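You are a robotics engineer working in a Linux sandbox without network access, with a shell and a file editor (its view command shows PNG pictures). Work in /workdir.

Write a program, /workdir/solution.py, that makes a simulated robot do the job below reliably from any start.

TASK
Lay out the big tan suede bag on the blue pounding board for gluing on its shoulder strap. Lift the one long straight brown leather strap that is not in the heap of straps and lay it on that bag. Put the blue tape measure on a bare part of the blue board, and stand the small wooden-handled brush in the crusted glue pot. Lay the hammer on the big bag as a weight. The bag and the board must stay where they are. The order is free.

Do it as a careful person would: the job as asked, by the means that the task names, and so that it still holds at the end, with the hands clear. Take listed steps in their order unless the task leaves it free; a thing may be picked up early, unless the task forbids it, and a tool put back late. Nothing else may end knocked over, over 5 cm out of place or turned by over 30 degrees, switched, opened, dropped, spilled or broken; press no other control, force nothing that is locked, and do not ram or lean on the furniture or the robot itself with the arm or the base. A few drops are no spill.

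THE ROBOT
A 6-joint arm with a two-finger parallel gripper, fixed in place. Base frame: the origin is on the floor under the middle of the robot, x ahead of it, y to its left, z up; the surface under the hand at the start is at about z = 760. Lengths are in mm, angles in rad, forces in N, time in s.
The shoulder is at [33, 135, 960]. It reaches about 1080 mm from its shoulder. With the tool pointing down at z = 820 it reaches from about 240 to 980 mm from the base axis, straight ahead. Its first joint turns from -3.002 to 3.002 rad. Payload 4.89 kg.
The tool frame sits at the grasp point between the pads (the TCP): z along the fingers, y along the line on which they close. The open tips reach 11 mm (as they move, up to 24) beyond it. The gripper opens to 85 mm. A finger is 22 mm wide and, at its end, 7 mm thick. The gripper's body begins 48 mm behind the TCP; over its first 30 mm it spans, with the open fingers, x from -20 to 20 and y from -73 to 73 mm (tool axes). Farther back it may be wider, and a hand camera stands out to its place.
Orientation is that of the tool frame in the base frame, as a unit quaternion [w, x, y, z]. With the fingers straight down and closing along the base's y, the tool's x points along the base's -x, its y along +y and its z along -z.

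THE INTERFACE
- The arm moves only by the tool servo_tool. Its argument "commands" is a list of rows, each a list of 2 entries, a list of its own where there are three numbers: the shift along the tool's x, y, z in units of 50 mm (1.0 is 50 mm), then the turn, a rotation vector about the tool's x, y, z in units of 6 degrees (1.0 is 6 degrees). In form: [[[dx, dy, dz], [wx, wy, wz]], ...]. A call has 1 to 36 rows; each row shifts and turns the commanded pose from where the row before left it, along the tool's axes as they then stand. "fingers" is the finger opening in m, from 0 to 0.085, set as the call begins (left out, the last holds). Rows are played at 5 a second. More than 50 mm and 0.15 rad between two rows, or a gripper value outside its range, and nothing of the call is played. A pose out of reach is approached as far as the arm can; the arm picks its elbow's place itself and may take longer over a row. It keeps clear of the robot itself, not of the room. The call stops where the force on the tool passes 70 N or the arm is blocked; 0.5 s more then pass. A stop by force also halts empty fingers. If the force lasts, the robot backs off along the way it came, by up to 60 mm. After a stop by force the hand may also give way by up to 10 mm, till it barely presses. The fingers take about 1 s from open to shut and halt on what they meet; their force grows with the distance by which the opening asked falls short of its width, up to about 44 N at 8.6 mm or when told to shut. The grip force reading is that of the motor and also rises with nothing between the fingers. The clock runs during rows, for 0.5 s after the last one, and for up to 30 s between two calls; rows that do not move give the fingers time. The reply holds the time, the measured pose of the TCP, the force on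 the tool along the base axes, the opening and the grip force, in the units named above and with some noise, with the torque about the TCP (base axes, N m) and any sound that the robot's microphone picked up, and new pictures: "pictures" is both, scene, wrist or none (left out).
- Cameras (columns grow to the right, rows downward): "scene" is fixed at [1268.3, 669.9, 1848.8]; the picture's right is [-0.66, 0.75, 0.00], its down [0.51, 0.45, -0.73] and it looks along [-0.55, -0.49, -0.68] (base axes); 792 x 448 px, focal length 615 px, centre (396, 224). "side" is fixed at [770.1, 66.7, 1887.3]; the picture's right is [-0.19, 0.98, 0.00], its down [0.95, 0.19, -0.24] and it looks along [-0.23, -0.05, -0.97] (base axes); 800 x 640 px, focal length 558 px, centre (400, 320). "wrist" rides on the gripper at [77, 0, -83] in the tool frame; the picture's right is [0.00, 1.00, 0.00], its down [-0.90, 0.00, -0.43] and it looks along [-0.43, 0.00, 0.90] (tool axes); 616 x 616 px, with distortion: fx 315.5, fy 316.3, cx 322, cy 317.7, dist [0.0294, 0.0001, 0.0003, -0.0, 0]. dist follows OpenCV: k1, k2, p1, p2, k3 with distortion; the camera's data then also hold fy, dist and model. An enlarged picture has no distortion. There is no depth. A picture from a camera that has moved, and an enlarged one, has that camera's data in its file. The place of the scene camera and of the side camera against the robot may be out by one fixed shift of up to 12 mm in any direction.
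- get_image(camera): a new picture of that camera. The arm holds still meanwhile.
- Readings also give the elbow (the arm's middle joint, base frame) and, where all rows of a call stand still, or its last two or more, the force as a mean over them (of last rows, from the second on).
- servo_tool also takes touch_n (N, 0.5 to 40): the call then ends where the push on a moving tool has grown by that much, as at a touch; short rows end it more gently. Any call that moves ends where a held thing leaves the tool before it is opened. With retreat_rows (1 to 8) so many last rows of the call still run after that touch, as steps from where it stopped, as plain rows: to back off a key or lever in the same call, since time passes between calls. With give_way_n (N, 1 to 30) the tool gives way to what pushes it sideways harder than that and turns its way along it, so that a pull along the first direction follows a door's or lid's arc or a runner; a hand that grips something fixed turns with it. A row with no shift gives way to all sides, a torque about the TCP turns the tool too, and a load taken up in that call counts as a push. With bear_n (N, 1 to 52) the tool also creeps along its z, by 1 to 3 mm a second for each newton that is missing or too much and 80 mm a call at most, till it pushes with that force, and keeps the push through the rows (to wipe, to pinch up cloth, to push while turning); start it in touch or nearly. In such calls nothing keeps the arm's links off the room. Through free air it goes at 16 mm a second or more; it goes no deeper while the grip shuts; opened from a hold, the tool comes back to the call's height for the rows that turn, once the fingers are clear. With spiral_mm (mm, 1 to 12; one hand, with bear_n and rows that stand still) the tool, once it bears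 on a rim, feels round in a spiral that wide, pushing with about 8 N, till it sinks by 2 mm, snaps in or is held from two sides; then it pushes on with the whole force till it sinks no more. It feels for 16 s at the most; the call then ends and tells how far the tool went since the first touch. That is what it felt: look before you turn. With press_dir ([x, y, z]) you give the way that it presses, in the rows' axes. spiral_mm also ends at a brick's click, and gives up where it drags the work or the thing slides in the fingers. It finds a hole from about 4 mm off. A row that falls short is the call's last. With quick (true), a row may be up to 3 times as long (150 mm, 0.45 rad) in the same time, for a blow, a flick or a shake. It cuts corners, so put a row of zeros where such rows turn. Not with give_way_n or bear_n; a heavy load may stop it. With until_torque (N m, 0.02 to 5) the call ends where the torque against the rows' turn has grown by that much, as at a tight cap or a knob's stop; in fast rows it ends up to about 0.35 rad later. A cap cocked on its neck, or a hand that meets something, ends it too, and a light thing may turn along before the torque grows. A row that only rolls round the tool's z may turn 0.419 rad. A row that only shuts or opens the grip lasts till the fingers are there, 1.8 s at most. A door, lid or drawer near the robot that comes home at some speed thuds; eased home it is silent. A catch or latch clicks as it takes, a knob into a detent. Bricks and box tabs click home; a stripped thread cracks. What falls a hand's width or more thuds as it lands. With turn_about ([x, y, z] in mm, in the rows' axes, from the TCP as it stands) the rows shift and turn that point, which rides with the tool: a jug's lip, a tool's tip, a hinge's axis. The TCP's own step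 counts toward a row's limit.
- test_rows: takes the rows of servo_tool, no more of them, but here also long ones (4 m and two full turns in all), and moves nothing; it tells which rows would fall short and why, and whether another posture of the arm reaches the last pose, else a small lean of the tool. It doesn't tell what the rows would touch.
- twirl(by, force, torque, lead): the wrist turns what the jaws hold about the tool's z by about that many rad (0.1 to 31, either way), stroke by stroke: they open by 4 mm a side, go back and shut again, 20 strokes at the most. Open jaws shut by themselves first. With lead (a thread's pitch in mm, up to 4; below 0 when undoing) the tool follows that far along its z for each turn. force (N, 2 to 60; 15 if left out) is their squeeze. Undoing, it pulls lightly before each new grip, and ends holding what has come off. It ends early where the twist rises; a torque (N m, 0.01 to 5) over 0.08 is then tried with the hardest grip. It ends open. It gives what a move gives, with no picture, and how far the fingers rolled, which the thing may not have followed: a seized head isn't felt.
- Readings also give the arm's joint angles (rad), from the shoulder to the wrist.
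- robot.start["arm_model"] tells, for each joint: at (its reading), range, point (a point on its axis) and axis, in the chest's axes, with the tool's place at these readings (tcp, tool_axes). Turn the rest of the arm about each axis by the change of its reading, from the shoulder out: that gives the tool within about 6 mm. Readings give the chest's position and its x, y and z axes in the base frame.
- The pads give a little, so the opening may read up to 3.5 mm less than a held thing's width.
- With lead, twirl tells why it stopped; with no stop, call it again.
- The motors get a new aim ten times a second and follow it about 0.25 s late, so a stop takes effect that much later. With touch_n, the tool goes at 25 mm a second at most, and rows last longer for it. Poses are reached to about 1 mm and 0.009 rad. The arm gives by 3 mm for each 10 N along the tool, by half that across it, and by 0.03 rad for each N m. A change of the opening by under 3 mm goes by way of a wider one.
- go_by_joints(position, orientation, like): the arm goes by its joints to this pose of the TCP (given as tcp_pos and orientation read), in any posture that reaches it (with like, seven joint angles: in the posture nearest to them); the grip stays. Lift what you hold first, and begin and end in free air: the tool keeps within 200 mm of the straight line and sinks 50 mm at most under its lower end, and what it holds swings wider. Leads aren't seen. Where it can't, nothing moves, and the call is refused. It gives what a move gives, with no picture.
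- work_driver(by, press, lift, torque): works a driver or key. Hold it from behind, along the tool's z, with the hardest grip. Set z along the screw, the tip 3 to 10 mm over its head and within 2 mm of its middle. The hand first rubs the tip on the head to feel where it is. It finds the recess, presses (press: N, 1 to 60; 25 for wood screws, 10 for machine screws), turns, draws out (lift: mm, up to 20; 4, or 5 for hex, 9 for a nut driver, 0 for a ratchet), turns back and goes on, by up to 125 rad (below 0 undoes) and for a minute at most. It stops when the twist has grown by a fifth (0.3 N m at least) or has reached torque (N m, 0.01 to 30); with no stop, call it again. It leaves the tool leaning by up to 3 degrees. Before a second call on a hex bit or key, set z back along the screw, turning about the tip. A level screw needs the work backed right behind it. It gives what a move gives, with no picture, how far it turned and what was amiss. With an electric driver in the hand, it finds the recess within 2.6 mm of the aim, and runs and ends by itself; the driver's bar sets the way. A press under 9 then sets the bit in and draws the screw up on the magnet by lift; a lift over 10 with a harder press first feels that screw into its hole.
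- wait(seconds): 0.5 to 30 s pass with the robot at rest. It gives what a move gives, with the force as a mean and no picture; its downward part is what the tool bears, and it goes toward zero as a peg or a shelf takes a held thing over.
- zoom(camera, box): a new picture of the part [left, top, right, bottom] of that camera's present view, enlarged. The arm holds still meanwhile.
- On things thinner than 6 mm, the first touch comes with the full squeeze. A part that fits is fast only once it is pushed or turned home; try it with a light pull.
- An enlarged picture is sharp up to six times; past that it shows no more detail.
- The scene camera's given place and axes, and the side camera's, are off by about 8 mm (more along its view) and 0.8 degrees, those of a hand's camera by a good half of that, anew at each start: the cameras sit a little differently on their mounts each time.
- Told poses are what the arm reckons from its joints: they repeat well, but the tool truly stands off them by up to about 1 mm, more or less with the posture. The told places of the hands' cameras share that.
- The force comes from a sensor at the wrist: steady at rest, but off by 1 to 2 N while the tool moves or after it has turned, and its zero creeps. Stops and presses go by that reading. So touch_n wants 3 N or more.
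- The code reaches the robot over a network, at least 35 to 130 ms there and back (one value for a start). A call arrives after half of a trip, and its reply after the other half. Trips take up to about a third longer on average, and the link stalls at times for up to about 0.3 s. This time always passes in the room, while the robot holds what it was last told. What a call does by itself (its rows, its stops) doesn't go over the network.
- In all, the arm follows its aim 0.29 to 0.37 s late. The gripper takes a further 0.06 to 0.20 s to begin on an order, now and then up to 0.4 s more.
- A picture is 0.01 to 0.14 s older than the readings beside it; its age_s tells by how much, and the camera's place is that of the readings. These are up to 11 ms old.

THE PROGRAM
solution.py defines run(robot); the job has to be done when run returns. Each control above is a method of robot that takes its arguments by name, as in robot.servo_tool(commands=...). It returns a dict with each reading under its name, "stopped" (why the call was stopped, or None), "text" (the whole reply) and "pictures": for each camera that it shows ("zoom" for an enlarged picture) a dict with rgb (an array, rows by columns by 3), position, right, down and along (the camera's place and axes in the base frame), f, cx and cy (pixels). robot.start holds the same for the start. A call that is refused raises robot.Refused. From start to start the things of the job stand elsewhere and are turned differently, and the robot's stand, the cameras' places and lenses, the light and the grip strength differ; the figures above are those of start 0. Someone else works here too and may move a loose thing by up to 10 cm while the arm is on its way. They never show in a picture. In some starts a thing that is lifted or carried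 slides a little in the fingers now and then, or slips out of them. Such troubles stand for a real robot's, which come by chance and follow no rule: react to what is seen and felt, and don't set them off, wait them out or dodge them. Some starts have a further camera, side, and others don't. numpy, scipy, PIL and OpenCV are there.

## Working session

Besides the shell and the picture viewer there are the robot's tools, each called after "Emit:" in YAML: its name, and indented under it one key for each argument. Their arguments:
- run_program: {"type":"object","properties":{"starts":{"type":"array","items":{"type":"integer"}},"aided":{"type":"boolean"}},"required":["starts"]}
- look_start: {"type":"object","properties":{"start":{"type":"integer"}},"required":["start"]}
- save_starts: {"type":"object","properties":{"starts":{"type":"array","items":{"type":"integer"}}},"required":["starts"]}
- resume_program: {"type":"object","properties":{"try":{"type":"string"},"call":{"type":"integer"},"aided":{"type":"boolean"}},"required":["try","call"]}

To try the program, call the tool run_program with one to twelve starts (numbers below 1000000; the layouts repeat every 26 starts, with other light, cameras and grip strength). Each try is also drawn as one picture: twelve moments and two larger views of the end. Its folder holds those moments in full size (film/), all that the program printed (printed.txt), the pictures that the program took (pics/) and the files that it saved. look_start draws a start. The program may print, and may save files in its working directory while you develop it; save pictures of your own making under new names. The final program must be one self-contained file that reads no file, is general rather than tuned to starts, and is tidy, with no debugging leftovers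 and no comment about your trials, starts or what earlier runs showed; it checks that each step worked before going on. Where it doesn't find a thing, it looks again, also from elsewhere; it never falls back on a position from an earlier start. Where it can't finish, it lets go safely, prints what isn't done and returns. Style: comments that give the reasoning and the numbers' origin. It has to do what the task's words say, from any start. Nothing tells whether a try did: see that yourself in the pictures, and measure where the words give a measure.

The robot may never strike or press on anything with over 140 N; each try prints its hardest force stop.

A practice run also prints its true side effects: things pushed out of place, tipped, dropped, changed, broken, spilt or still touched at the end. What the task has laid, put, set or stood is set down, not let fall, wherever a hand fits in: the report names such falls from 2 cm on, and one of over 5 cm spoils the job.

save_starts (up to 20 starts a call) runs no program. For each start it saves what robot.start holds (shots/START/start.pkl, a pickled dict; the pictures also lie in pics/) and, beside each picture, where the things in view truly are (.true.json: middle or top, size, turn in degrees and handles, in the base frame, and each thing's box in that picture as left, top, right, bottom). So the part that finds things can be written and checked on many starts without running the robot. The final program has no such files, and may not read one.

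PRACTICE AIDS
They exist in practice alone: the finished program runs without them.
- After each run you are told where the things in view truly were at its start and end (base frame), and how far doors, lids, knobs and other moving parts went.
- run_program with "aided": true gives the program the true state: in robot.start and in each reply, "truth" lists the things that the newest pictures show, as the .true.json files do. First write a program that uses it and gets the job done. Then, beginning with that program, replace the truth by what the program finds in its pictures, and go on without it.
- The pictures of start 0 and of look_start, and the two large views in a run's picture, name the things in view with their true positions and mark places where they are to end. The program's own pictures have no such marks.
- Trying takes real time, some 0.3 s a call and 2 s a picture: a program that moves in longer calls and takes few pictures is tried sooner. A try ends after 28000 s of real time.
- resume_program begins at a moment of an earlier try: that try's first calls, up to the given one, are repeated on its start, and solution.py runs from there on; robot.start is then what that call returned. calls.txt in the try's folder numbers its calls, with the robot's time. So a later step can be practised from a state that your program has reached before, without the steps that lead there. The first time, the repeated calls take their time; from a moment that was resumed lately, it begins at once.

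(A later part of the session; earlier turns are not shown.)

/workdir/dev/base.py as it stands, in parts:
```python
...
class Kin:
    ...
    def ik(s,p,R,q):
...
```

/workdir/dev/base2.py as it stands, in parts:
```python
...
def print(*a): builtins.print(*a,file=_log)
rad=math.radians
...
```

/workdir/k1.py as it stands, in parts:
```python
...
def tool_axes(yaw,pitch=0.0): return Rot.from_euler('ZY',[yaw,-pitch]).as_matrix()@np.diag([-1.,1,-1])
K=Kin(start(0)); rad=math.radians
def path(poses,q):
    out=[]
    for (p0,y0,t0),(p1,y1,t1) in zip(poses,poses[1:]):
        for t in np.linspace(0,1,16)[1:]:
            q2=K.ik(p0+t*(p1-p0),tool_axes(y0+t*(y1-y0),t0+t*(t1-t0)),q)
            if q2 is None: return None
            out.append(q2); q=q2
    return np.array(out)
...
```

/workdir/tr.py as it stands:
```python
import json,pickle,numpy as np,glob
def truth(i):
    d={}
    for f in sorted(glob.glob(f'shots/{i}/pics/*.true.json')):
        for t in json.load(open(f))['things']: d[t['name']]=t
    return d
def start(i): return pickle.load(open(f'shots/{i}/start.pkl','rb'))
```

```bash
cd /workdir; cat > k3.py <<'E'
from k1 import *
for pit in (0,5,15,32):
    s=''
    for z in (25,60,110,150,220,300,440,470,590):
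        out=[]
        for rs in (np.arange(450,1200,5),np.arange(450,100,-5)):
            q=path([(K.tcp,0,0),(np.array([510,0,760.+z]),0,rad(pit))],K.at)[-1]; best=None
            for r in rs:
                q=K.ik(np.array([60+r,0,760.+z]),tool_axes(0,rad(pit)),q)
                if q is None or q[2]<rad(15): break
                best=r
            out.append(best)
        s+=f' z{z}:{out[1]}-{out[0]}'
    print(pit,s)
E
python3 k3.py; ls runs/004_start3/pics runs/005_start3/pics runs/006_start3/pics | head -60; grep -il "left the" runs/*/printed.txt runs/*/log.txt 2>/dev/null; grep -ih "left the" runs/*/printed.txt runs/*/calls.txt | head -3 | cut -c1-300
```

```text
0  z25:240-915 z60:210-910 z110:135-905 z150:135-895 z220:135-875 z300:135-845 z440:135-760 z470:135-740 z590:135-620
5  z25:265-935 z60:240-935 z110:160-925 z150:155-920 z220:155-900 z300:155-870 z440:155-790 z470:155-765 z590:155-650
15  z25:315-975 z60:300-975 z110:200-970 z150:200-960 z220:200-945 z300:200-915 z440:200-845 z470:200-825 z590:200-720
32  z25:375-1030 z60:375-1030 z110:360-1030 z150:265-1025 z220:265-1015 z300:265-990 z440:265-930 z470:265-915 z590:265-825
runs/004_start3/pics:
000_scene.json
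000_scene.png
000_side.json
000_side.png
000_wrist.json
000_wrist.png
001_wrist.json
001_wrist.png
003_wrist.json
003_wrist.png
006_wrist.json
006_wrist.png
007_scene.json
007_scene.png
007_wrist.json
007_wrist.png
008_zoom.json
008_zoom.png
009_scene.json
009_scene.png
009_wrist.json
009_wrist.png
010_zoom.json
010_zoom.png
011_scene.json
011_scene.png
011_wrist.json
011_wrist.png
012_zoom.json
012_zoom.png
013_scene.json
013_scene.png
013_wrist.json
013_wrist.png
014_zoom.json
014_zoom.png

runs/005_start3/pics:
000_scene.json
000_scene.png
000_side.json
000_side.png
000_wrist.json
000_wrist.png
010_scene.json
010_scene.png
010_wrist.json
010_wrist.png
012_scene.json
012_scene.png
012_wrist.json
012_wrist.png
014_scene.json
014_scene.png
014_wrist.json
014_wrist.png
016_scene.json
016_scene.png
016_wrist.json
runs/006_start3/printed.txt
runs/007_start2/printed.txt
move [693.4   8.2 930.3] want [725.  35. 930.] F [-2.5, 1.4, 0.6] Tq [-0.1, -0.34, 0.02] w 0.0 33.7 t 13.6 stopped in row 12: the held thing left the tool; the commanded pose is now the measured one
move [ 699.1 -258.5  929.8] want [ 699. -258.  930.] F [0.2, -0.4, -0.9] Tq [0.07, 0.03, -0.01] w 0.0 34.1 t 63.4 stopped in row 8: the held thing left the tool; the commanded pose is now the measured one
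stopped in row 8: the held thing left the tool; the commanded pose is now the measured one
```

```bash
cd /workdir && ls && ls src dev && cat src/a_head.py && cat src/b_see.py
```

```text
bagz.npy
cal.pkl
dev
k1.py
k2.py
k3.py
lay.py
mont.py
mounts.pkl
ortho.py
p1.py
p2.py
p3.py
p4.py
pics
pm.py
runs
rv.py
shots
solution.py
src
start0
t1.py
t2.py
t2.txt
t3.py
t4.py
t5.py
tr.py
v
dev:
base.py
base2.py
e1.py
e2.py
e3.py
e4.py
e5.py
e6.py
e7.py
e8.py

src:
a_head.py
b_see.py
"""Lays out a suede bag for gluing: hammer and strap on the bag, tape measure on
the bare board, brush in the glue pot.

Everything is found with the wrist camera, by fitting coloured models of the
things to its pictures. Lengths are in mm and angles in rad. The work frame has
the base's axes and its origin where the arm's first axis meets the plane of
the bench, so z is a height above the bench. A pose on the bench is (x, y, yaw).
"""
import itertools
import math

import cv2
import numpy as np
from scipy.optimize import least_squares
from scipy.spatial.transform import Rotation

rad = math.radians

# In the base frame: the first joint's axis (arm model) and the bench top (task sheet).
ORIGIN = np.array([60.0, 0.0, 760.0])


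def wrap(angle):
    return (angle + math.pi) % (2 * math.pi) - math.pi


def ahead(yaw):
    return np.array([math.cos(yaw), math.sin(yaw)])


def bearing(vector):
    return math.atan2(vector[1], vector[0])


def distance(a, b=(0, 0)):
    """Level distance between two points, or of one from the arm's axis."""
    return math.hypot(a[0] - b[0], a[1] - b[1])


def placed(poses, points):
    """Points (x, y, z) of a thing's own frame, with the thing at one pose or at many."""
    poses, points = np.asarray(poses, np.float32)[..., None, :], np.asarray(points, np.float32)
    cos, sin = np.cos(poses[..., 2]), np.sin(poses[..., 2])
    x = poses[..., 0] + cos * points[:, 0] - sin * points[:, 1]
    y = poses[..., 1] + sin * points[:, 0] + cos * points[:, 1]
    return np.stack([x, y, np.broadcast_to(points[:, 2], x.shape)], -1)


def grid(*axes):
    """All combinations of the values given for each axis, one to a row."""
    return np.stack(np.meshgrid(*axes, indexing='ij'), -1).reshape(-1, len(axes))


# ---------------------------------------------------------------- seeing

# A colour is (ln R/G, ln B/G, ln brightness). Exposure and colour cast only add a constant
# to these, so each material is given by its difference from the bag's suede, as measured in
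# wrist pictures, and by how far shade, gloss and grain spread it.
SUEDE_AS_SEEN = (0.13, -0.23)
MATERIALS = {
    'suede': ((0.00, 0.00, 0.00), (0.06, 0.11, 0.22)),
    'board': ((-0.93, 0.50, -0.10), (0.22, 0.12, 0.60)),
    'strap': ((0.05, 0.13, -0.27), (0.08, 0.05, 0.30)),
    'grip': ((-0.18, 0.20, -0.40), (0.06, 0.05, 0.50)),
    'steel': ((-0.32, 0.37, -0.95), (0.14, 0.12, 0.45)),
    'shank': ((-0.37, 0.41, -0.55), (0.10, 0.07, 0.45)),
    'case': ((-0.23, 0.27, -0.55), (0.06, 0.06, 0.35)),
    'button': ((-0.52, 0.76, -0.30), (0.14, 0.12, 0.50)),
    'wood': ((-0.11, 0.08, -0.30), (0.05, 0.08, 0.30)),
    'ferrule': ((-0.22, 0.06, 0.20), (0.06, 0.08, 0.30)),
    'bristle': ((-0.09, -0.14, -0.05), (0.05, 0.12, 0.30)),
    'crust': ((-0.24, 0.03, 0.00), (0.06, 0.09, 0.45)),
    'glue': ((0.00, -0.42, -1.25), (0.08, 0.26, 0.55)),
}


class Lens:
    """What is learnt about the wrist camera at the start and holds for all its pictures."""

    def __init__(self):
        self.mount = np.zeros(6)  # its shift and turn from the told place, in tool axes
        self.suede = np.zeros(3)  # the colour that it gives the bag


class View:
    """One wrist picture, with the geometry to look up any point of the room in it."""

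    def __init__(self, picture, tool, tool_axes, opening, lens):
        self.lens, self.tool_axes, self.likeness = lens, tool_axes, {}
        self.told_place = np.array(picture['position']) - ORIGIN
        self.told_axes = np.array([picture['right'], picture['down'], picture['along']]).T
        self.matrix = np.array([[picture['f'], 0, picture['cx']],
                                [0, picture['fy'], picture['cy']], [0, 0, 1]])
        self.rgb = cv2.undistort(picture['rgb'], self.matrix, np.array(picture['dist']))
        logs = np.log(cv2.GaussianBlur(self.rgb.astype(np.float32), (0, 0), 0.9) + 4)
        self.colour = np.dstack([logs[..., 0] - logs[..., 1], logs[..., 2] - logs[..., 1],
                                 logs.mean(2)])
        self.free = (cv2.erode(self.rgb.max(2), np.ones((5, 5))) > 0) & self.past_fingers(tool, opening)

    def past_fingers(self, tool, opening):
        """The pixels that look past the finger tips (tool z 24, x within 11) or between the pads."""
        rows, columns = np.indices(self.rgb.shape[:2])
        rays = np.dstack([columns, rows, np.ones_like(rows)]) @ (
            self.tool_axes.T @ self.told_axes @ np.linalg.inv(self.matrix)).T
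        eye = (self.told_place - tool) @ self.tool_axes
        x, y = (eye[:2] + rays[..., :2] / rays[..., 2:] * (27 - eye[2])).transpose(2, 0, 1)
        return (x > 19) | ((x > -50) & (np.abs(y) < opening / 2 - 5))

    def camera(self):
        shift, turn = self.lens.mount.reshape(2, 3) @ self.tool_axes.T
        return self.told_place + shift, Rotation.from_rotvec(turn).as_matrix() @ self.told_axes

    def on_level(self, pixels, z=0.0):
        """Where the rays through these pixels meet the level z."""
        place, axes = self.camera()
        rays = np.c_[pixels, np.ones(len(pixels))] @ np.linalg.inv(self.matrix).T @ axes.T
        return place + rays * ((z - place[2]) / rays[:, 2:])

    def shows(self, material, points):
        """How like the material (0 to 1) the picture is at these points; NaN where hidden."""
        if material not in self.likeness:
            mean, spread = MATERIALS[material]
            off = (self.colour - np.float32(self.lens.suede + mean)) / np.float32(spread)
            self.likeness[material] = np.where(self.free, np.exp(-0.5 * (off ** 2).sum(2)), np.nan)
        place, axes = self.camera()
        seen = (np.float32(points) - np.float32(place)) @ np.float32(axes @ self.matrix.T)
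        pixels = (seen[..., :2] / np.maximum(seen[..., 2:], 1e-3)).clip(-9, 9999)
        return cv2.remap(self.likeness[material], pixels.reshape(len(pixels), -1, 2), None,
                         cv2.INTER_LINEAR, borderValue=np.nan).reshape(pixels.shape[:-1])


def calibrate_mount(views, lens):
    """Finds how the camera really sits: marks on the bench must fall on the same spot from
    every view. The told place is some 5 mm off, more than the grips here can spare."""
    sift = cv2.SIFT_create(1500, contrastThreshold=0.02)
    marks = [sift.detectAndCompute(cv2.cvtColor(view.rgb, cv2.COLOR_RGB2GRAY),
                                   np.uint8(view.free)) for view in views]
    pairs = []
    for (one, (keys1, codes1)), (two, (keys2, codes2)) in itertools.combinations(zip(views, marks), 2):
        if distance(one.told_place, two.told_place) > 450 or min(len(keys1), len(keys2)) < 2:
            continue
        both = np.array([keys1[best.queryIdx].pt + keys2[best.trainIdx].pt
                         for best, second in cv2.BFMatcher().knnMatch(codes1, codes2, 2)
                         if best.distance < 0.75 * second.distance]).reshape(-1, 4)
        # Marks that disagree by more than the mount can explain aren't on the bench.
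        gaps = np.linalg.norm(one.on_level(both[:, :2]) - two.on_level(both[:, 2:]), axis=1)
        pairs.append((one, two, both[gaps < 25]))

    usual = np.array([3, 3, 3, 0.005, 0.005, 0.005])  # the mount's play on each axis

    def misfit(mount):
        lens.mount = mount
        gaps = [(one.on_level(both[:, :2]) - two.on_level(both[:, 2:]))[:, :2].ravel()
                for one, two, both in pairs]
        return np.concatenate(gaps + [mount / usual])

    for tolerance in (3.0, 0.7):
        lens.mount = least_squares(misfit, lens.mount, loss='cauchy', f_scale=tolerance,
                                   x_scale=usual).x


def calibrate_colour(views, lens):
    """Takes the widest patch of tan as the bag and its colour as the reference.
    Returns the patch's place, or None if there is none as wide as a hand."""
    widest, spot = 50, None
    for view in views:
        tan = view.free & (np.abs(view.colour[..., :2] - SUEDE_AS_SEEN).max(2) < 0.13)
        depth = cv2.distanceTransform(np.pad(cv2.medianBlur(np.uint8(tan), 7), 1), cv2.DIST_L2, 5)
        radius, (column, row) = cv2.minMaxLoc(depth[1:-1, 1:-1])[1::2]
        if radius > widest:
            widest, spot = radius, view.on_level([(column, row)], 40)[0]
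            rows, columns = np.indices(tan.shape)
            lens.suede = np.median(view.colour[np.hypot(columns - column, rows - row) < radius], 0)
    return spot


def beside(line, offsets, pitch):
    """Points along a line of (x, y, z), set out to its right by each offset."""
    points = []
    for a, b in zip(np.array(line[:-1], float), np.array(line[1:], float)):
        right = np.array([b[1] - a[1], a[0] - b[0], 0]) / distance(a, b)
        count = max(1, round(distance(a, b) / pitch))
        points += [a + (b - a) * (i + 0.5) / count + right * offset
                   for i in range(count) for offset in offsets]
    return np.array(points)


def closed(*corners):
    return [*corners, corners[0]]


def box(x0, x1, half_width, z):
    return closed((x0, -half_width, z), (x1, -half_width, z), (x1, half_width, z), (x0, half_width, z))


def ring(radius, z):
    return closed(*[(*radius * ahead(i * math.pi / 8), z) for i in range(16)])


class Model:
    """A thing as patches of colour. It fits where the picture shows each patch's material just
    inside the patch's outline and not outside it, which asks nothing of the ground it lies on.
    A patch is (material, share of the score, anticlockwise outline, how far to look inside,
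    how far outside); the first patch covers the origin. turns is how many headings to try."""

    def __init__(self, turns, *patches):
        self.turns, self.material, self.z = turns, patches[0][0], np.mean(patches[0][2], 0)[2]
        self.patches = [(material, share, beside(outline, (-0.4 * inside, -inside), 1.5 * inside),
                         beside(outline, (outside - 0.6 * inside, outside), 1.5 * inside))
                        for material, share, outline, inside, outside in patches]
        self.size = max(np.abs(outer[:, :2]).max() for *_, outer in self.patches)

    def score(self, view, poses, most=999):
        """0 for no fit to 1 for a perfect one, from at most so many points of each patch."""
        total, in_sight = 0.0, 0.0
        for material, share, inner, outer in self.patches:
            some = np.linspace(0, len(inner) - 1, min(most, len(inner))).astype(int)
            contrast = (view.shows(material, placed(poses, inner[some]))
                        - view.shows(material, placed(poses, outer[some])))
            seen = np.isfinite(contrast).mean(1)
            # Averaging the roots favours a fit of all patches over a perfect fit of one.
            total = total + share * np.sqrt(seen * np.nan_to_num(contrast).mean(1).clip(0))
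            in_sight = in_sight + share * seen
        return (total / np.maximum(in_sight, 0.75)) ** 2

    def refine(self, view, pose, step=4.0):
        """Climbs from a pose to the best fit near it. Returns (score, pose)."""
        moves = grid(*[(0, -1, 1)] * 3) * (1, 1, 1 / self.size)
        for _ in range(40):
            scores = self.score(view, pose + step * moves)
            pose = pose + step * moves[scores.argmax()]
            if scores.argmax() == 0:
                step /= 2
                if step < 0.5:
                    break
        return scores.max(), pose

    def search(self, view, centre=(0, 0), radius=1000, pitch=6):
        """The best fit within the radius, as (score, pose)."""
        steps = np.arange(-radius, radius + 1, pitch)
        spots = grid(steps, steps, [self.z])
        spots = spots[np.hypot(spots[:, 0], spots[:, 1]) <= radius] + (*centre[:2], 0)
        like = np.concatenate([view.shows(self.material, some) for some in chunks(spots)])
        spots = spots[like > 0.4]
        if not len(spots):
            return 0.0, None
        poses = np.repeat(spots, self.turns, 0)
        poses[:, 2] = np.arange(len(poses)) % self.turns * (2 * math.pi / self.turns)
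        for most, keep in ((5, 1500), (15, 100), (999, 4)):  # sift, cheaply at first
            scores = np.concatenate([self.score(view, some, most) for some in chunks(poses)])
            poses = poses[np.argsort(-scores)[:keep]]
        return max((self.refine(view, pose) for pose in poses), key=lambda fit: fit[0])


def chunks(rows):
    """OpenCV looks up at most 32767 rows at a time."""
    return np.array_split(rows, len(rows) // 30000 + 1)


# The things' sizes were measured in pictures taken from straight above them.
# Hammer: x runs from the head to the end of the grip. The claw is left out, so that the
# model fits with either side up.
HAMMER = Model(60, ('grip', 0.5, box(-67, 67, 12, 18), 5, 5),
               ('shank', 0.25, [(-67, -8, 21), (-67, 8, 21)], 4, 4),
               ('steel', 0.25, box(-161, -133, 50, 15), 6, 22))
# Tape measure on its edge: x runs along the case towards the button.
TAPE_ON_EDGE = Model(24, ('case', 0.6, closed((-32, -15, 48), (-12, -16, 63), (17, -16, 60),
                                              (17, 16, 60), (-12, 16, 63), (-32, 15, 48)), 5, 5),
                     ('button', 0.4, box(15, 29, 8, 56), 4, 4))
# Brush: x runs from the butt to the bristles.
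BRUSH = Model(60, ('wood', 0.5, box(-53, 53, 6, 6), 3.5, 3.5),
              ('ferrule', 0.25, box(55, 76, 8, 7), 4, 4),
              ('bristle', 0.25, box(77, 102, 8, 6), 4, 4))
POT = Model(1, ('glue', 0.5, ring(35, 83), 7, 7), ('crust', 0.5, ring(47, 83), 8, 50))
# Bag: x runs from its stuffed bottom to its hollow-cut mouth.
BAG_OUTLINE = [(-203, -208, 45), (0, -217, 30), (190, -230, 15), (160, -175, 15), (133, -100, 15),
               (125, -20, 15), (145, 45, 15), (200, 110, 15), (262, 178, 15), (130, 198, 25),
               (0, 218, 38), (-130, 235, 45), (-150, 160, 80), (-170, 70, 90), (-190, -30, 88),
               (-200, -130, 75)]
BAG = Model(60, ('suede', 1.0, closed(*BAG_OUTLINE), 18, 18))
# A short piece of the strap, given by its two edges alone.
STRAP_PIECE = Model(24, ('strap', 0.5, [(-25, -13, 2), (25, -13, 2)], 5, 5),
                    ('strap', 0.5, [(25, 13, 2), (-25, 13, 2)], 5, 5))


def trace_strap(views, pose):
    """Follows a band of leather both ways from a piece of it. Returns poses 20 mm apart."""
    halves = []
    for start in (pose, pose + (0, 0, math.pi)):
        line, good = [start], 1
        while len(line) - good < 5 and len(line) < 45:  # bridges up to 80 mm under other things
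            last = line[-1]
            guesses = grid([0], np.arange(-4, 4.1), rad(3) * np.arange(-7, 8))
            spots = last[:2] + 20 * np.array([ahead(last[2] + turn / 2) for turn in guesses[:, 2]])
            poses = np.c_[spots + guesses[:, 1:2] * ahead(last[2] + math.pi / 2), last[2] + guesses[:, 2]]
            scores = np.max([STRAP_PIECE.score(view, poses) for view in views], 0)
            if scores.max() > 0.3:
                line.append(poses[(scores - 0.3 * np.abs(guesses[:, 2])).argmax()])
                good = len(line)
            else:
                line.append(last + (*20 * ahead(last[2]), 0))
        halves.append(np.array(line[:good]))
    return np.r_[halves[1][:0:-1] - (0, 0, math.pi), halves[0]]
```

```bash
cd /workdir && cat dev/base2.py && cat dev/e7.py && cat dev/e8.py
```

```text
import math, pickle, os, time, json, builtins
import numpy as np, cv2
from scipy.spatial.transform import Rotation
_log=open('log.txt','w',buffering=1) if 'runs' in os.getcwd() else None
def print(*a): builtins.print(*a,file=_log)
rad=math.radians
def unit(v):
    v=np.asarray(v,float); return v/np.linalg.norm(v)
def wrap(a): return (a+math.pi)%(2*math.pi)-math.pi
def tool_axes(yaw,pitch=0.0):
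    return Rotation.from_euler('ZY',[yaw,-pitch]).as_matrix()@np.diag([-1.,1,-1])
class Arm:
    def __init__(s,robot):
        s.robot=robot; s.T={}; s.take(robot.start); s.base=np.array([60.,0])
    def take(s,r):
        for k in r.get('truth') or []: s.T[k['name']]=k
        if 'tcp_pos' not in r: return r
        s.r=r; s.p=np.array(r['tcp_pos'],float); w,x,y,z=r['orientation']; s.R=Rotation.from_quat([x,y,z,w]).as_matrix()
        q1=r['joint angles'][0]
        s.yaw=q1+wrap(math.atan2(-s.R[0,1],s.R[1,1])-q1)
        s.pitch=math.atan2(s.R[0,2]*math.cos(s.yaw)+s.R[1,2]*math.sin(s.yaw),-s.R[2,2])
        return r
    def polar(s,p):
        d=np.array(p[:2])-s.base; return np.hypot(*d),math.atan2(d[1],d[0])
    def move(s,p,yaw=None,pitch=None,step=45,turn=0.14,arc=False,pictures=None,hold=0,**kw):
        p=np.array(p,float); r1,a1=s.polar(p); r0,a0=s.polar(s.p)
        q1=a1-math.asin(min(1,135/r1))
        yaw=s.yaw if yaw is None else q1+wrap(yaw-q1); pitch=s.pitch if pitch is None else pitch
        L=np.linalg.norm(p-s.p) if not arc else math.hypot(r1-r0,max(r0,r1)*(a1-a0),p[2]-s.p[2])
        n=max(1,math.ceil(max(L/step,math.hypot(yaw-s.yaw,pitch-s.pitch)/turn)))
        rows=[]; P,R=s.p,s.R
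        for t in np.linspace(0,1,n+1)[1:]:
            Q=s.p+t*(p-s.p)
            if arc:
                a=a0+t*(a1-a0); Q[:2]=s.base+(r0+t*(r1-r0))*np.array([math.cos(a),math.sin(a)])
            S=tool_axes(s.yaw+t*(yaw-s.yaw),s.pitch+t*(pitch-s.pitch))
            rows.append([(R.T@(Q-P)/50).tolist(),(Rotation.from_matrix(R.T@S).as_rotvec()/rad(6)).tolist()]); P,R=Q,S
        rows+=[[[0,0,0],[0,0,0]]]*hold
        for i in range(0,len(rows),36):
            k=dict(kw)
            if pictures and i+36>=len(rows): k['pictures']=pictures
            r=s.take(s.robot.servo_tool(commands=rows[i:i+36],**k))
            if r['stopped']: break
        print('move',np.round(s.p,1),'err',round(np.linalg.norm(p-s.p),1),'F',r['ft_force'],'w',r['gripper_width'],'t',r['clock'],r['stopped'] and r['stopped'][:70])
        return r
    def grip(s,w,n=1,**kw):
        r=s.take(s.robot.servo_tool(commands=[[[0,0,0],[0,0,0]]]*n,fingers=w/1000,**kw))
        print('grip',np.round(s.p,1),'F',r['ft_force'],'w',r['gripper_width'],r['grip_force'],'t',r['clock'],r['stopped'])
        return r
    def pic(s,cam='wrist'):
        return s.take(s.robot.get_image(camera=cam))['pictures'][cam]
def run(robot):
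    a=Arm(robot); T=a.T; rec=[]
    def pol(r,az,z): return np.array([60+r*math.cos(az),r*math.sin(az),z])
    def hd(y): return np.array([math.cos(y),math.sin(y),0])
    def snap(tag):
        c=dict(a.r['pictures']['wrist']); c['png']=cv2.imencode('.png',c.pop('rgb'))[1]
        rec.append(dict(tag=tag,cam=c,p=a.p,R=a.R,w=a.r['gripper_width'],T=json.loads(json.dumps(T))))
        pickle.dump(rec,open('rec.pkl','wb'))
    def tr(n):
        t=T[n]; print('   TRUE',n,t['centre'],t.get('yaw'),t.get('tilt'),t.get('own_corners',''),t.get('lies_open',''))
    def over(tag,c,h=300,yaw=None):
        r,az=a.polar(c); yaw=az if yaw is None else yaw
        p=np.array([c[0],c[1],760+h-83])+77*hd(yaw); r,az=a.polar(p)
        p=pol(np.clip(r,280,800),az,p[2])
        a.move(p,yaw,0,arc=True,hold=2,pictures='wrist'); snap(tag)
    def rise(z=1000): a.move([a.p[0],a.p[1],max(z,a.p[2])])
    def lost(): return a.r['gripper_width']<1.5
    for az in (-54,-18,18,54):
        a.move(pol(450,rad(az),1200),rad(az),0,arc=True,hold=2,pictures='wrist'); snap('survey')
    for az in (54,18,-18,-54):
        a.move(pol(680,rad(az),1200),rad(az),rad(15),arc=True,hold=2,pictures='wrist'); snap('survey')
    B=np.array(T['suede shoulder bag']['centre']); r,az=a.polar(B)
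    for dr,da,pi in ((-170,12,10),(-170,-12,10)):
        a.move(pol(r+dr,az+rad(da),1250),az,rad(pi),arc=True,hold=2,pictures='wrist'); snap('bag')
    bc=np.array(T['suede shoulder bag']['corners']); by=rad(T['pounding board']['yaw']+87); bx=hd(by); bl=hd(by+math.pi/2)
    P0=B-209*bx-209*bl; P1=B+284*bx+177*bl
    # hammer
    H="cobbler's hammer"
    for k in range(3):
        t=T[H]; y=rad(t['yaw']); g=np.array(t['centre'])-72*hd(y)+14*hd(y+math.pi/2)
        over('hammer',g,330,y); t=T[H]; y=rad(t['yaw']); g=np.array(t['centre'])-72*hd(y)+14*hd(y+math.pi/2)
        a.move([g[0],g[1],860],y,fingers=0.034,hold=2,pictures='wrist'); snap('hammer low')
        t=T[H]; g2=np.array(t['centre'])-72*hd(y)+14*hd(y+math.pi/2)
        if np.linalg.norm(g2-g)>5: print('MOVED hammer'); rise(); continue
        a.move([g[0],g[1],815]); a.move([g[0],g[1],770],touch_n=4,step=4); a.move(a.p+[0,0,2]); a.grip(0,2,pictures='wrist'); snap('hammer grip')
        a.move([g[0],g[1],920],step=20)
        d=B-70*bx+75*bl
        if not lost(): a.move([d[0],d[1],920],by+rad(20),arc=True,step=30,turn=0.1,hold=2,pictures='wrist'); snap('hammer held'); tr(H)
        if lost(): print('LOST hammer'); a.grip(85); rise(); a.pic(); a.pic('scene'); tr(H); continue
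        a.move([d[0],d[1],780],touch_n=5,step=5,pictures='wrist'); tr(H)
        a.grip(34,3); rise(); over('hammer done',d,330); tr(H); tr('suede shoulder bag'); break
    # tape
    N='tape measure'
    for k in range(3):
        over('tape',T[N]['centre']); t=T[N]; c=np.array(t['centre']); y=rad(t['yaw']); flat=t['tilt']>45
        az=a.polar(c)[1]-0.3; y=az+wrap(2*(y-az))/2
        a.move([c[0],c[1],880],y,fingers=0.085 if flat else 0.06,hold=2,pictures='wrist'); snap('tape low')
        if np.linalg.norm(np.array(T[N]['centre'])-c)>5: print('MOVED tape'); rise(); continue
        a.move([c[0],c[1],788 if flat else 805],touch_n=5); a.grip(0,2,pictures='wrist'); snap('tape grip')
        a.move([c[0],c[1],890],step=25); d=B-50*bx-277*bl
        if not lost(): a.move([d[0],d[1],890],by,arc=True,step=30,turn=0.1,hold=2,pictures='wrist'); snap('tape held'); tr(N)
        if lost(): print('LOST tape'); a.grip(85); rise(); a.pic(); a.pic('scene'); tr(N); continue
        a.move([d[0],d[1],835]); a.move([d[0],d[1],780],touch_n=3,step=4); a.grip(85 if flat else 60,3); rise(); over('tape done',d); tr(N); break
    # brush
    N='glue brush'; Pn='crusted glue pot'
    for k in range(3):
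        over('brush',T[N]['centre']); t=T[N]; c=np.array(t['centre']); y=rad(t['yaw']); m=c-25*hd(y)
        a.move([m[0],m[1],880],y,fingers=0.03,hold=2,pictures='wrist'); snap('brush low')
        if np.linalg.norm(np.array(T[N]['centre'])-c)>5: print('MOVED brush'); rise(); continue
        a.move([m[0],m[1],800]); a.move([m[0],m[1],770],touch_n=4,step=3); a.move(a.p+[0,0,1.5]); a.grip(0,2,pictures='wrist'); snap('brush grip')
        a.move([m[0],m[1],950],step=25,hold=2,pictures='wrist'); snap('brush held'); tr(N)
        p=np.array(T[Pn]['centre']); h=a.polar(p)[1]-math.pi/2; pit=rad(-84)
        if not lost(): over('pot',p,280,h); p=np.array(T[Pn]['centre'])
        R=tool_axes(h,pit); f=-hd(h); tip=np.array([-103,0,21.])
        def at(z,r): return np.array([p[0],p[1],z])+f*r-R@tip
        if not lost(): a.move(at(870,0),h,pit,hold=2,pictures='wrist'); snap('brush upright'); tr(N); tr(Pn)
        if lost(): print('LOST brush'); a.grip(85); rise(); a.pic(); a.pic('scene'); tr(N); continue
        a.move(at(810,0),step=20); a.move(at(750,0),touch_n=3,step=3); z=(a.p+a.R@tip)[2]; print('tip',z)
        a.move(at(z+2,0)); a.move(at(z+2,31),step=4); a.move(at(z+0.3,31),pictures='wrist'); snap('brush in'); tr(N)
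        a.grip(25,3); a.move(a.p-50*a.R[:,2],step=15); a.move(a.p+[0,0,140]); a.move(a.p,None,0); over('brush done',p,360,h); tr(N); tr(Pn); break
    # strap
    N='long shoulder strap'; S=165; L=640-S
    for k in range(2):
        c=np.array(T[N]['own_corners']); A=(c[0]+c[3])/2; E=(c[1]+c[2])/2
        if np.linalg.norm(A-B)>np.linalg.norm(E-B): A,E=E,A
        r,az=a.polar((A+E)/2); a.move(pol(r+50,az,1200),az,0,arc=True,hold=2,pictures='wrist',fingers=0.045); snap('strap')
        d=unit((A-E)*[1,1,0]); m=A-S*d; y=math.atan2(d[1],d[0])
        a.move([m[0],m[1],930],y,0,hold=2,pictures='wrist'); snap('strap low')
        a.move([m[0],m[1],800]); a.move([m[0],m[1],770],touch_n=4,step=3); a.move(a.p+[0,0,2]); a.grip(0,2)
        e=unit((P1-P0)*[1,1,0]); y2=math.atan2(e[1],e[0]); n=hd(y2+math.pi/2); O=P0+12*n+10*e; O[2]=0
        while a.polar(O+L*e)[0]>1015: O=O-5*e
        print('tail shift',(O-P0)@e); pit=rad(32)
        q=m-150*d; a.move([q[0],q[1],870+L],step=30)
        if not lost(): a.move(O+55*e+[0,0,870+L],y2,pit,step=25,turn=0.08,hold=6,pictures='wrist'); snap('strap held'); tr(N)
        for s,z in ((65,810+L),(170,690+L),(L-150,960),(L-30,880),(L-3,835)):
            if not lost(): a.move(O+s*e+[0,0,z],step=18)
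        if lost(): print('LOST strap'); a.grip(85); rise(1100); a.move(pol(550,a.polar(B)[1]-0.2,1250),a.polar(B)[1]-0.2,0,hold=2,pictures='wrist'); snap('strap lost'); tr(N); break
        a.move(O+L*e+[0,0,785],step=5,touch_n=3); a.grip(45,4); a.move(a.p+[0,0,100]-60*e); break
    r,az=a.polar(B)
    for dr,da,pi in ((-170,12,10),(-170,-12,10)):
        a.move(pol(r+dr,az+rad(da),1250),az,rad(pi),arc=True,hold=2,pictures='wrist',fingers=0.085); snap('end')
    tr(N)
def run(robot):
    a=Arm(robot); T=a.T; rec=[]
    def pol(r,az,z): return np.array([60+r*math.cos(az),r*math.sin(az),z])
    def hd(y): return np.array([math.cos(y),math.sin(y),0])
    def snap(tag):
        c=dict(a.r['pictures']['wrist']); c['png']=cv2.imencode('.png',c.pop('rgb'))[1]
        rec.append(dict(tag=tag,cam=c,p=a.p,R=a.R,w=a.r['gripper_width'],T=json.loads(json.dumps(T))))
    def over(tag,c,h=300,yaw=None):
        r,az=a.polar(c); yaw=az if yaw is None else yaw
        p=np.array([c[0],c[1],760+h-83])+77*hd(yaw); r,az=a.polar(p)
        p=pol(np.clip(r,260,830),az,p[2])
        a.move(p,yaw,0,arc=True,hold=2,pictures='wrist',fingers=0.085); snap(tag)
    def rise(z=980): a.move([a.p[0],a.p[1],max(z,a.p[2])])
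    for az in (54,18,-18,-54):
        a.move(pol(420,rad(az),1200),rad(az),0,arc=True,hold=2,pictures='wrist'); snap('survey')
    for az in (-54,-18,18,54):
        a.move(pol(600,rad(az),1200),rad(az),rad(15),arc=True,hold=2,pictures='wrist'); snap('survey')
    B=np.array(T['suede shoulder bag']['centre']); r,az=a.polar(B)
    a.move(pol(r-130,az,1230),az,rad(5),arc=True,hold=2,pictures='wrist'); snap('bag')
    H="cobbler's hammer"
    t=T[H]; y=rad(t['yaw']); g=np.array(t['centre'])-72*hd(y)+14*hd(y+math.pi/2)
    over('hammer',t['centre'],320); t=T[H]; y=rad(t['yaw']); g=np.array(t['centre'])-72*hd(y)+14*hd(y+math.pi/2)
    a.move([g[0],g[1],880],y,fingers=0.04,hold=2,pictures='wrist'); snap('hammer low'); rise()
    over('pot',T['crusted glue pot']['centre'],300)
    N='glue brush'; over('brush',T[N]['centre']); t=T[N]; c=np.array(t['centre']); y=rad(t['yaw']); m=c-25*hd(y)
    a.move([m[0],m[1],890],y,fingers=0.03,hold=2,pictures='wrist'); snap('brush low'); rise()
    N='tape measure'; over('tape',T[N]['centre']); t=T[N]; c=np.array(t['centre']); y=rad(t['yaw'])
    az=a.polar(c)[1]-0.3; y=az+wrap(2*(y-az))/2
    a.move([c[0],c[1],900],y,fingers=0.06,hold=2,pictures='wrist'); snap('tape low'); rise()
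    N='long shoulder strap'; r,az=a.polar(T[N]['centre'])
    a.move(pol(r+50,az,1200),az,0,arc=True,hold=2,pictures='wrist',fingers=0.085); snap('strap')
    pickle.dump(rec,open('rec.pkl','wb'))
```

```bash
cd /workdir && cat t2.py && cat t3.py && cat t5.py && cat rv.py && cat lay.py && cat k1.py && ls runs | head -100
```

```text
import numpy as np; np.set_printoptions(suppress=True)
import sys,pickle,glob,time,os
exec(open('src/a_head.py').read()); exec(open('src/b_see.py').read())
from rv import load
from mont import mont
RUNS=sorted(x[5:] for x in glob.glob('runs/01[012]_*'))
CAL=pickle.load(open('cal.pkl','rb')) if os.path.exists('cal.pkl') else {}
def prep(run):
    rec=load(run); lens=Lens()
    for r in rec: r['v']=View(r['cam'],r['p']-ORIGIN,r['R'],r['w'],lens)
    sv=[r['v'] for r in rec if r['tag']=='survey']
    if run not in CAL:
        calibrate_mount(sv,lens); CAL[run]=lens.mount; pickle.dump(CAL,open('cal.pkl','wb'))
    lens.mount=CAL[run]; spot=calibrate_colour(sv,lens)
    return rec,sv,lens,spot
def rel(pose,t,yaw=None):
    y=rad(t['yaw']) if yaw is None else yaw; d=pose[:2]-(np.array(t['centre'])-ORIGIN)[:2]
    return np.array([d@ahead(y),d@ahead(y+math.pi/2),math.degrees(wrap(pose[2]-y))])
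def draw(v,model,pose,crop=150):
    im=np.clip(v.rgb[:,:,::-1].astype('f')*np.exp(4.9-v.lens.suede[2]),0,255).astype('u1'); im=cv2.resize(im,None,fx=2,fy=2); place,axes=v.camera()
    def px(P): s=(P-place)@axes@v.matrix.T; return 2*s[:,:2]/s[:,2:]+0.5
    for s,p in [(1,q[2]) for q in model.patches]+[(-1,q[3]) for q in model.patches]:
        for q in px(placed(pose,p)): cv2.circle(im,(int(q[0]),int(q[1])),1,(0,255,0) if s>0 else (0,0,255),-1)
    c=px(placed(pose,[(0,0,model.z)]))[0]
    return cv2.getRectSubPix(im,(2*crop,2*crop),(float(c[0]),float(c[1])))
NAMES={'hammer':(HAMMER,"cobbler's hammer"),'tape':(TAPE_ON_EDGE,'tape measure'),'brush':(BRUSH,'glue brush'),'pot':(POT,'crusted glue pot')}
if __name__=='__main__':
    L=[]
    for run in RUNS[6::int(sys.argv[1])]:
        rec,sv,lens,spot=prep(run); T=rec[-1]['T']; print(run,lens.suede.round(2),(spot+ORIGIN-T['suede shoulder bag']['centre']).round())
        r=[r for r in rec if r['tag']=='bag'][0]; t0=time.time(); s,p=BAG.search(r['v'],spot,200,15)
        print('  bag',round(s,2),rel(p,T['suede shoulder bag'],rad(T['pounding board']['yaw']+87)).round(1),round(time.time()-t0,1))
        if len(L)<8: L.append(cv2.resize(draw(r['v'],BAG,p,400),(480,480)))
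        for k,(m,n) in NAMES.items():
            t0=time.time(); F=[m.search(v) for v in sv]; F=[(s,rel(p,T[n])) for s,p in F if p is not None]; dt=time.time()-t0
            o=''
            for r in rec:
                if r['tag'].startswith(k):
                    s,p=m.search(r['v'],np.array(T[n]['centre'])-ORIGIN,200,4); o+=f' | {s:.2f} {rel(p,T[n]).round(1)}' if p is not None else ' | none'
                    if r['tag']==k:
                        ref=rel(p,T[n])
                        if len(L)<8: L.append(cv2.resize(draw(r['v'],m,p,200 if k in('hammer',) else 150),(480,480)))
            good=[s for s,e in F if np.hypot(*(e-ref)[:2])<40]; bad=[s for s,e in F if np.hypot(*(e-ref)[:2])>=40]
            print(f'  {k:7s}good {max(good+[0]):.2f} bad {max(bad+[0]):.2f} t{dt:.1f}',o)
    mont(L,'v/a.png',4)
from t2 import *
def orth(v,arr,pose,x,y,z):
    place,axes=v.camera(); P=placed(pose,grid(x,y,[z])); s=(P-place)@axes@v.matrix.T; px=np.float32(s[:,:2]/s[:,2:]).reshape(len(x),len(y),2)
    return cv2.remap(arr,px,None,1,borderValue=(np.nan,)*3)
if __name__=='__main__':
  A={}
  for run in RUNS[6::2]:
    rec,sv,lens,spot=prep(run); t=rec[-1]['T']["cobbler's hammer"]; y=rad(t['yaw']); c=(np.array(t['centre'])-ORIGIN)[:2]+17*ahead(y+math.pi/2)-104*ahead(y)
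    for i,r in enumerate(rec):
        k=r['tag'] if r['tag'].startswith('hammer') else 'survey%d'%i if i in (2,5) else None
        if k: A.setdefault(k,[]).append(orth(r['v'],r['v'].colour-np.float32(lens.suede),(*c,y),np.arange(-50,240,.7),np.arange(-110,90,.7),15))
  L=[]
  for k,a in A.items():
    m=np.nanmedian(a,0)
    for ch,lo,hi in ((1,0.1,0.5),(2,-1.3,0.5)):
        im=cv2.applyColorMap(np.uint8(np.clip((np.nan_to_num(m[...,ch])-lo)/(hi-lo),0,1)*255),cv2.COLORMAP_TURBO)
        for x in range(-40,240,20): cv2.line(im,(0,int((x+50)/.7)),(8,int((x+50)/.7)),(0,0,0)); cv2.putText(im,str(x),(10,int((x+50)/.7)+4),0,.35,(0,0,0))
        for x in range(-100,90,20): cv2.line(im,(int((x+110)/.7),0),(int((x+110)/.7),8),(0,0,0)); cv2.putText(im,str(x),(int((x+110)/.7)-8,18),0,.35,(0,0,0))
        L.append(cv2.resize(im,None,fx=1.5,fy=1.5))
  print(list(A)); mont(L[0::2]+L[1::2],'v/a.png',4)
from t2 import *
for run in RUNS[6:]:
    rec,sv,lens,spot=prep(run); T=rec[-1]['T']; o=run[-3:]
    for k in ('hammer','pot'):
        m,n=NAMES[k]; off=np.array([(-120,0,0)]) if k=='hammer' else np.zeros((1,3)); ref=(-71,16) if k=='hammer' else (0,0)
        f=lambda p:rel(np.r_[placed(p,off)[0][:2],p[2]],T[n])-(*ref,0)
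        F=[m.search(v) for v in sv]; F=[(s,f(p)) for s,p in F if p is not None]
        good=[s for s,e in F if np.hypot(*e[:2])<40]; bad=[s for s,e in F if np.hypot(*e[:2])>=40]
        o+=f' {k} g{max(good+[0]):.2f} b{max(bad+[0]):.2f}'
        for r in rec:
            if r['tag'].startswith(k):
                s,p=m.search(r['v'],np.array(T[n]['centre'])-ORIGIN,200,4); o+=f' |{s:.2f} {f(p).round(1)[:3 if k=="hammer" else 2]}' if p is not None else ' | none'
    t0=time.time(); F=sorted([STRAP_PIECE.search(v,pitch=12) for v in sv],key=lambda x:-x[0]); c=np.array(T['long shoulder strap']['own_corners'])-ORIGIN; A=(c[0]+c[3])/2; E=(c[1]+c[2])/2
    o+=' strap'
    for s,p in F[:3]:
        l=trace_strap(sv,p); ends=[l[0],l[-1]]; o+=f' {s:.2f} n{len(l)} {min(distance(A,e) for e in ends):.0f},{min(distance(E,e) for e in ends):.0f}'
    print(' '.join(o.split()),round(time.time()-t0,1),flush=True)
import pickle,cv2,numpy as np,glob,sys
from mont import mont
def load(run):
    d=glob.glob(f'runs/{run}')[0]
    rec=pickle.load(open(d+'/rec.pkl','rb'))
    for r in rec:
        r['cam']['rgb']=cv2.imdecode(r['cam'].pop('png'),1)
        for k in ('position','right','down','along'): r['cam'][k]=np.array(r['cam'][k],float)
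    return rec
if __name__=='__main__':
    rec=load(sys.argv[1]); tags=sys.argv[2].split(',')
    sel=[r for r in rec if any(r['tag'].startswith(t) for t in tags)]
    mont([r['cam']['rgb'][:,:,::-1].copy() for r in sel],'v/a.png',int(sys.argv[3]),int(sys.argv[4]),[r['tag'] for r in sel])
from tr import *
import cv2,math
im=np.full((1300,1000,3),255,np.uint8)
for i in range(26):
    T=truth(i)
    if 'suede shoulder bag' not in T: print(i,'nobag',list(T)); continue
    B=np.array(T['suede shoulder bag']['centre'])[:2]; by=math.radians(T['pounding board']['yaw']+87)
    R=np.array([[math.cos(by),math.sin(by)],[-math.sin(by),math.cos(by)]])
    f=lambda p:R@(np.array(p[:2])-B)+[754,312]
    g=lambda p:(int(650-f(p)[1]*0.9-50),int(1150-f(p)[0]*0.9))
    s=f'{i:2d} base {f([60,0]).round()} '
    cv2.circle(im,g([60,0]),6,(0,0,0),-1)
    for n,col in (("cobbler's hammer",(0,0,0)),('tape measure',(255,0,0)),('glue brush',(0,150,200)),('crusted glue pot',(0,160,0))):
        if n not in T: s+=n+' -'; continue
        t=T[n]; c=np.array(t['centre']); y=math.radians(t['yaw']); s+=f"{n.split()[-1]} {f(c).round()} {round(math.degrees(y-by))%360:3d} "
        d=np.array([math.cos(y),math.sin(y),0])*t['size'][0]/2
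        if 'pot' in n: cv2.circle(im,g(c),int(66*.9),col,1)
        else: cv2.line(im,g(c-d),g(c+d),col,2)
        cv2.putText(im,str(i),g(c),0,0.45,col,1)
    if 'long shoulder strap' in T:
        c=np.array(T['long shoulder strap']['own_corners']); cv2.polylines(im,[np.array([g(p) for p in c])],True,(0,0,200),1)
    print(s)
cv2.polylines(im,[np.array([(int(600-y*.9),int(1150-x*.9)) for x,y in ((545,103),(624,552),(1038,489),(959,79))])],True,(0,100,200),2)
cv2.imwrite('v/a.png',im[150:1200])
from tr import *
import math
from scipy.spatial.transform import Rotation as Rot
def unit(v): v=np.asarray(v,float); return v/np.linalg.norm(v)
src=open('dev/base.py').read(); exec(src[src.index('class Kin'):])
def tool_axes(yaw,pitch=0.0): return Rot.from_euler('ZY',[yaw,-pitch]).as_matrix()@np.diag([-1.,1,-1])
K=Kin(start(0)); rad=math.radians
def path(poses,q):
    out=[]
    for (p0,y0,t0),(p1,y1,t1) in zip(poses,poses[1:]):
        for t in np.linspace(0,1,16)[1:]:
            q2=K.ik(p0+t*(p1-p0),tool_axes(y0+t*(y1-y0),t0+t*(t1-t0)),q)
            if q2 is None: return None
            out.append(q2); q=q2
    return np.array(out)
if __name__=='__main__':
  for r in (350,420,500,600,700,810,870):
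    for off in (0,-30,-60,-90,-120,-135,-150,45,90,135):
        h=rad(off); P=np.array([60+r,0,0.]); f=-np.array([math.cos(h),math.sin(h),0]); pit=rad(-84); R=tool_axes(h,pit); tip=np.array([-103,0,21.])
        at=lambda z,d:P+[0,0,z]+f*d-R@tip
        ps=[(K.tcp,0,0),(P+[0,0,980],h,0),(at(870,0),h,pit),(at(790,0),h,pit),(at(790,31),h,pit),(at(790,-20),h,pit),(at(930,-20),h,pit),(at(930,-20),h,0)]
        Q=path(ps,K.at)
        if Q is None: print(r,off,'FAIL'); continue
        Q=Q[15:]; zs=np.array([K.fk(q)[2][:,2] for q in Q])
        qi=Q[29]; 
        print(r,off,'max step',np.degrees(np.abs(np.diff(Q,axis=0)).max()).round(),'min sin q5',np.abs(np.sin(Q[:,4])).min().round(2),'q',np.degrees(qi).round(),'zmin',zs[:,3:].min(0).round(), 'w1',K.fk(qi)[2][3].round(),'w2',K.fk(qi)[2][4].round())
003_start0
004_start3
005_start29
005_start3
005_start55
006_start3
007_start2
007_start28
007_start54
007_start80
008_start11
008_start37
008_start63
008_start89
009_start17
009_start43
009_start69
009_start95
010_start0
010_start14
010_start19
010_start20
010_start5
010_start7
011_start104
011_start105
011_start106
011_start107
011_start108
011_start109
011_start110
011_start111
011_start112
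011_start113
011_start114
011_start115
012_start116
012_start117
012_start118
012_start119
012_start122
012_start123
012_start124
012_start125
012_start126
012_start127
012_start128
012_start129
```

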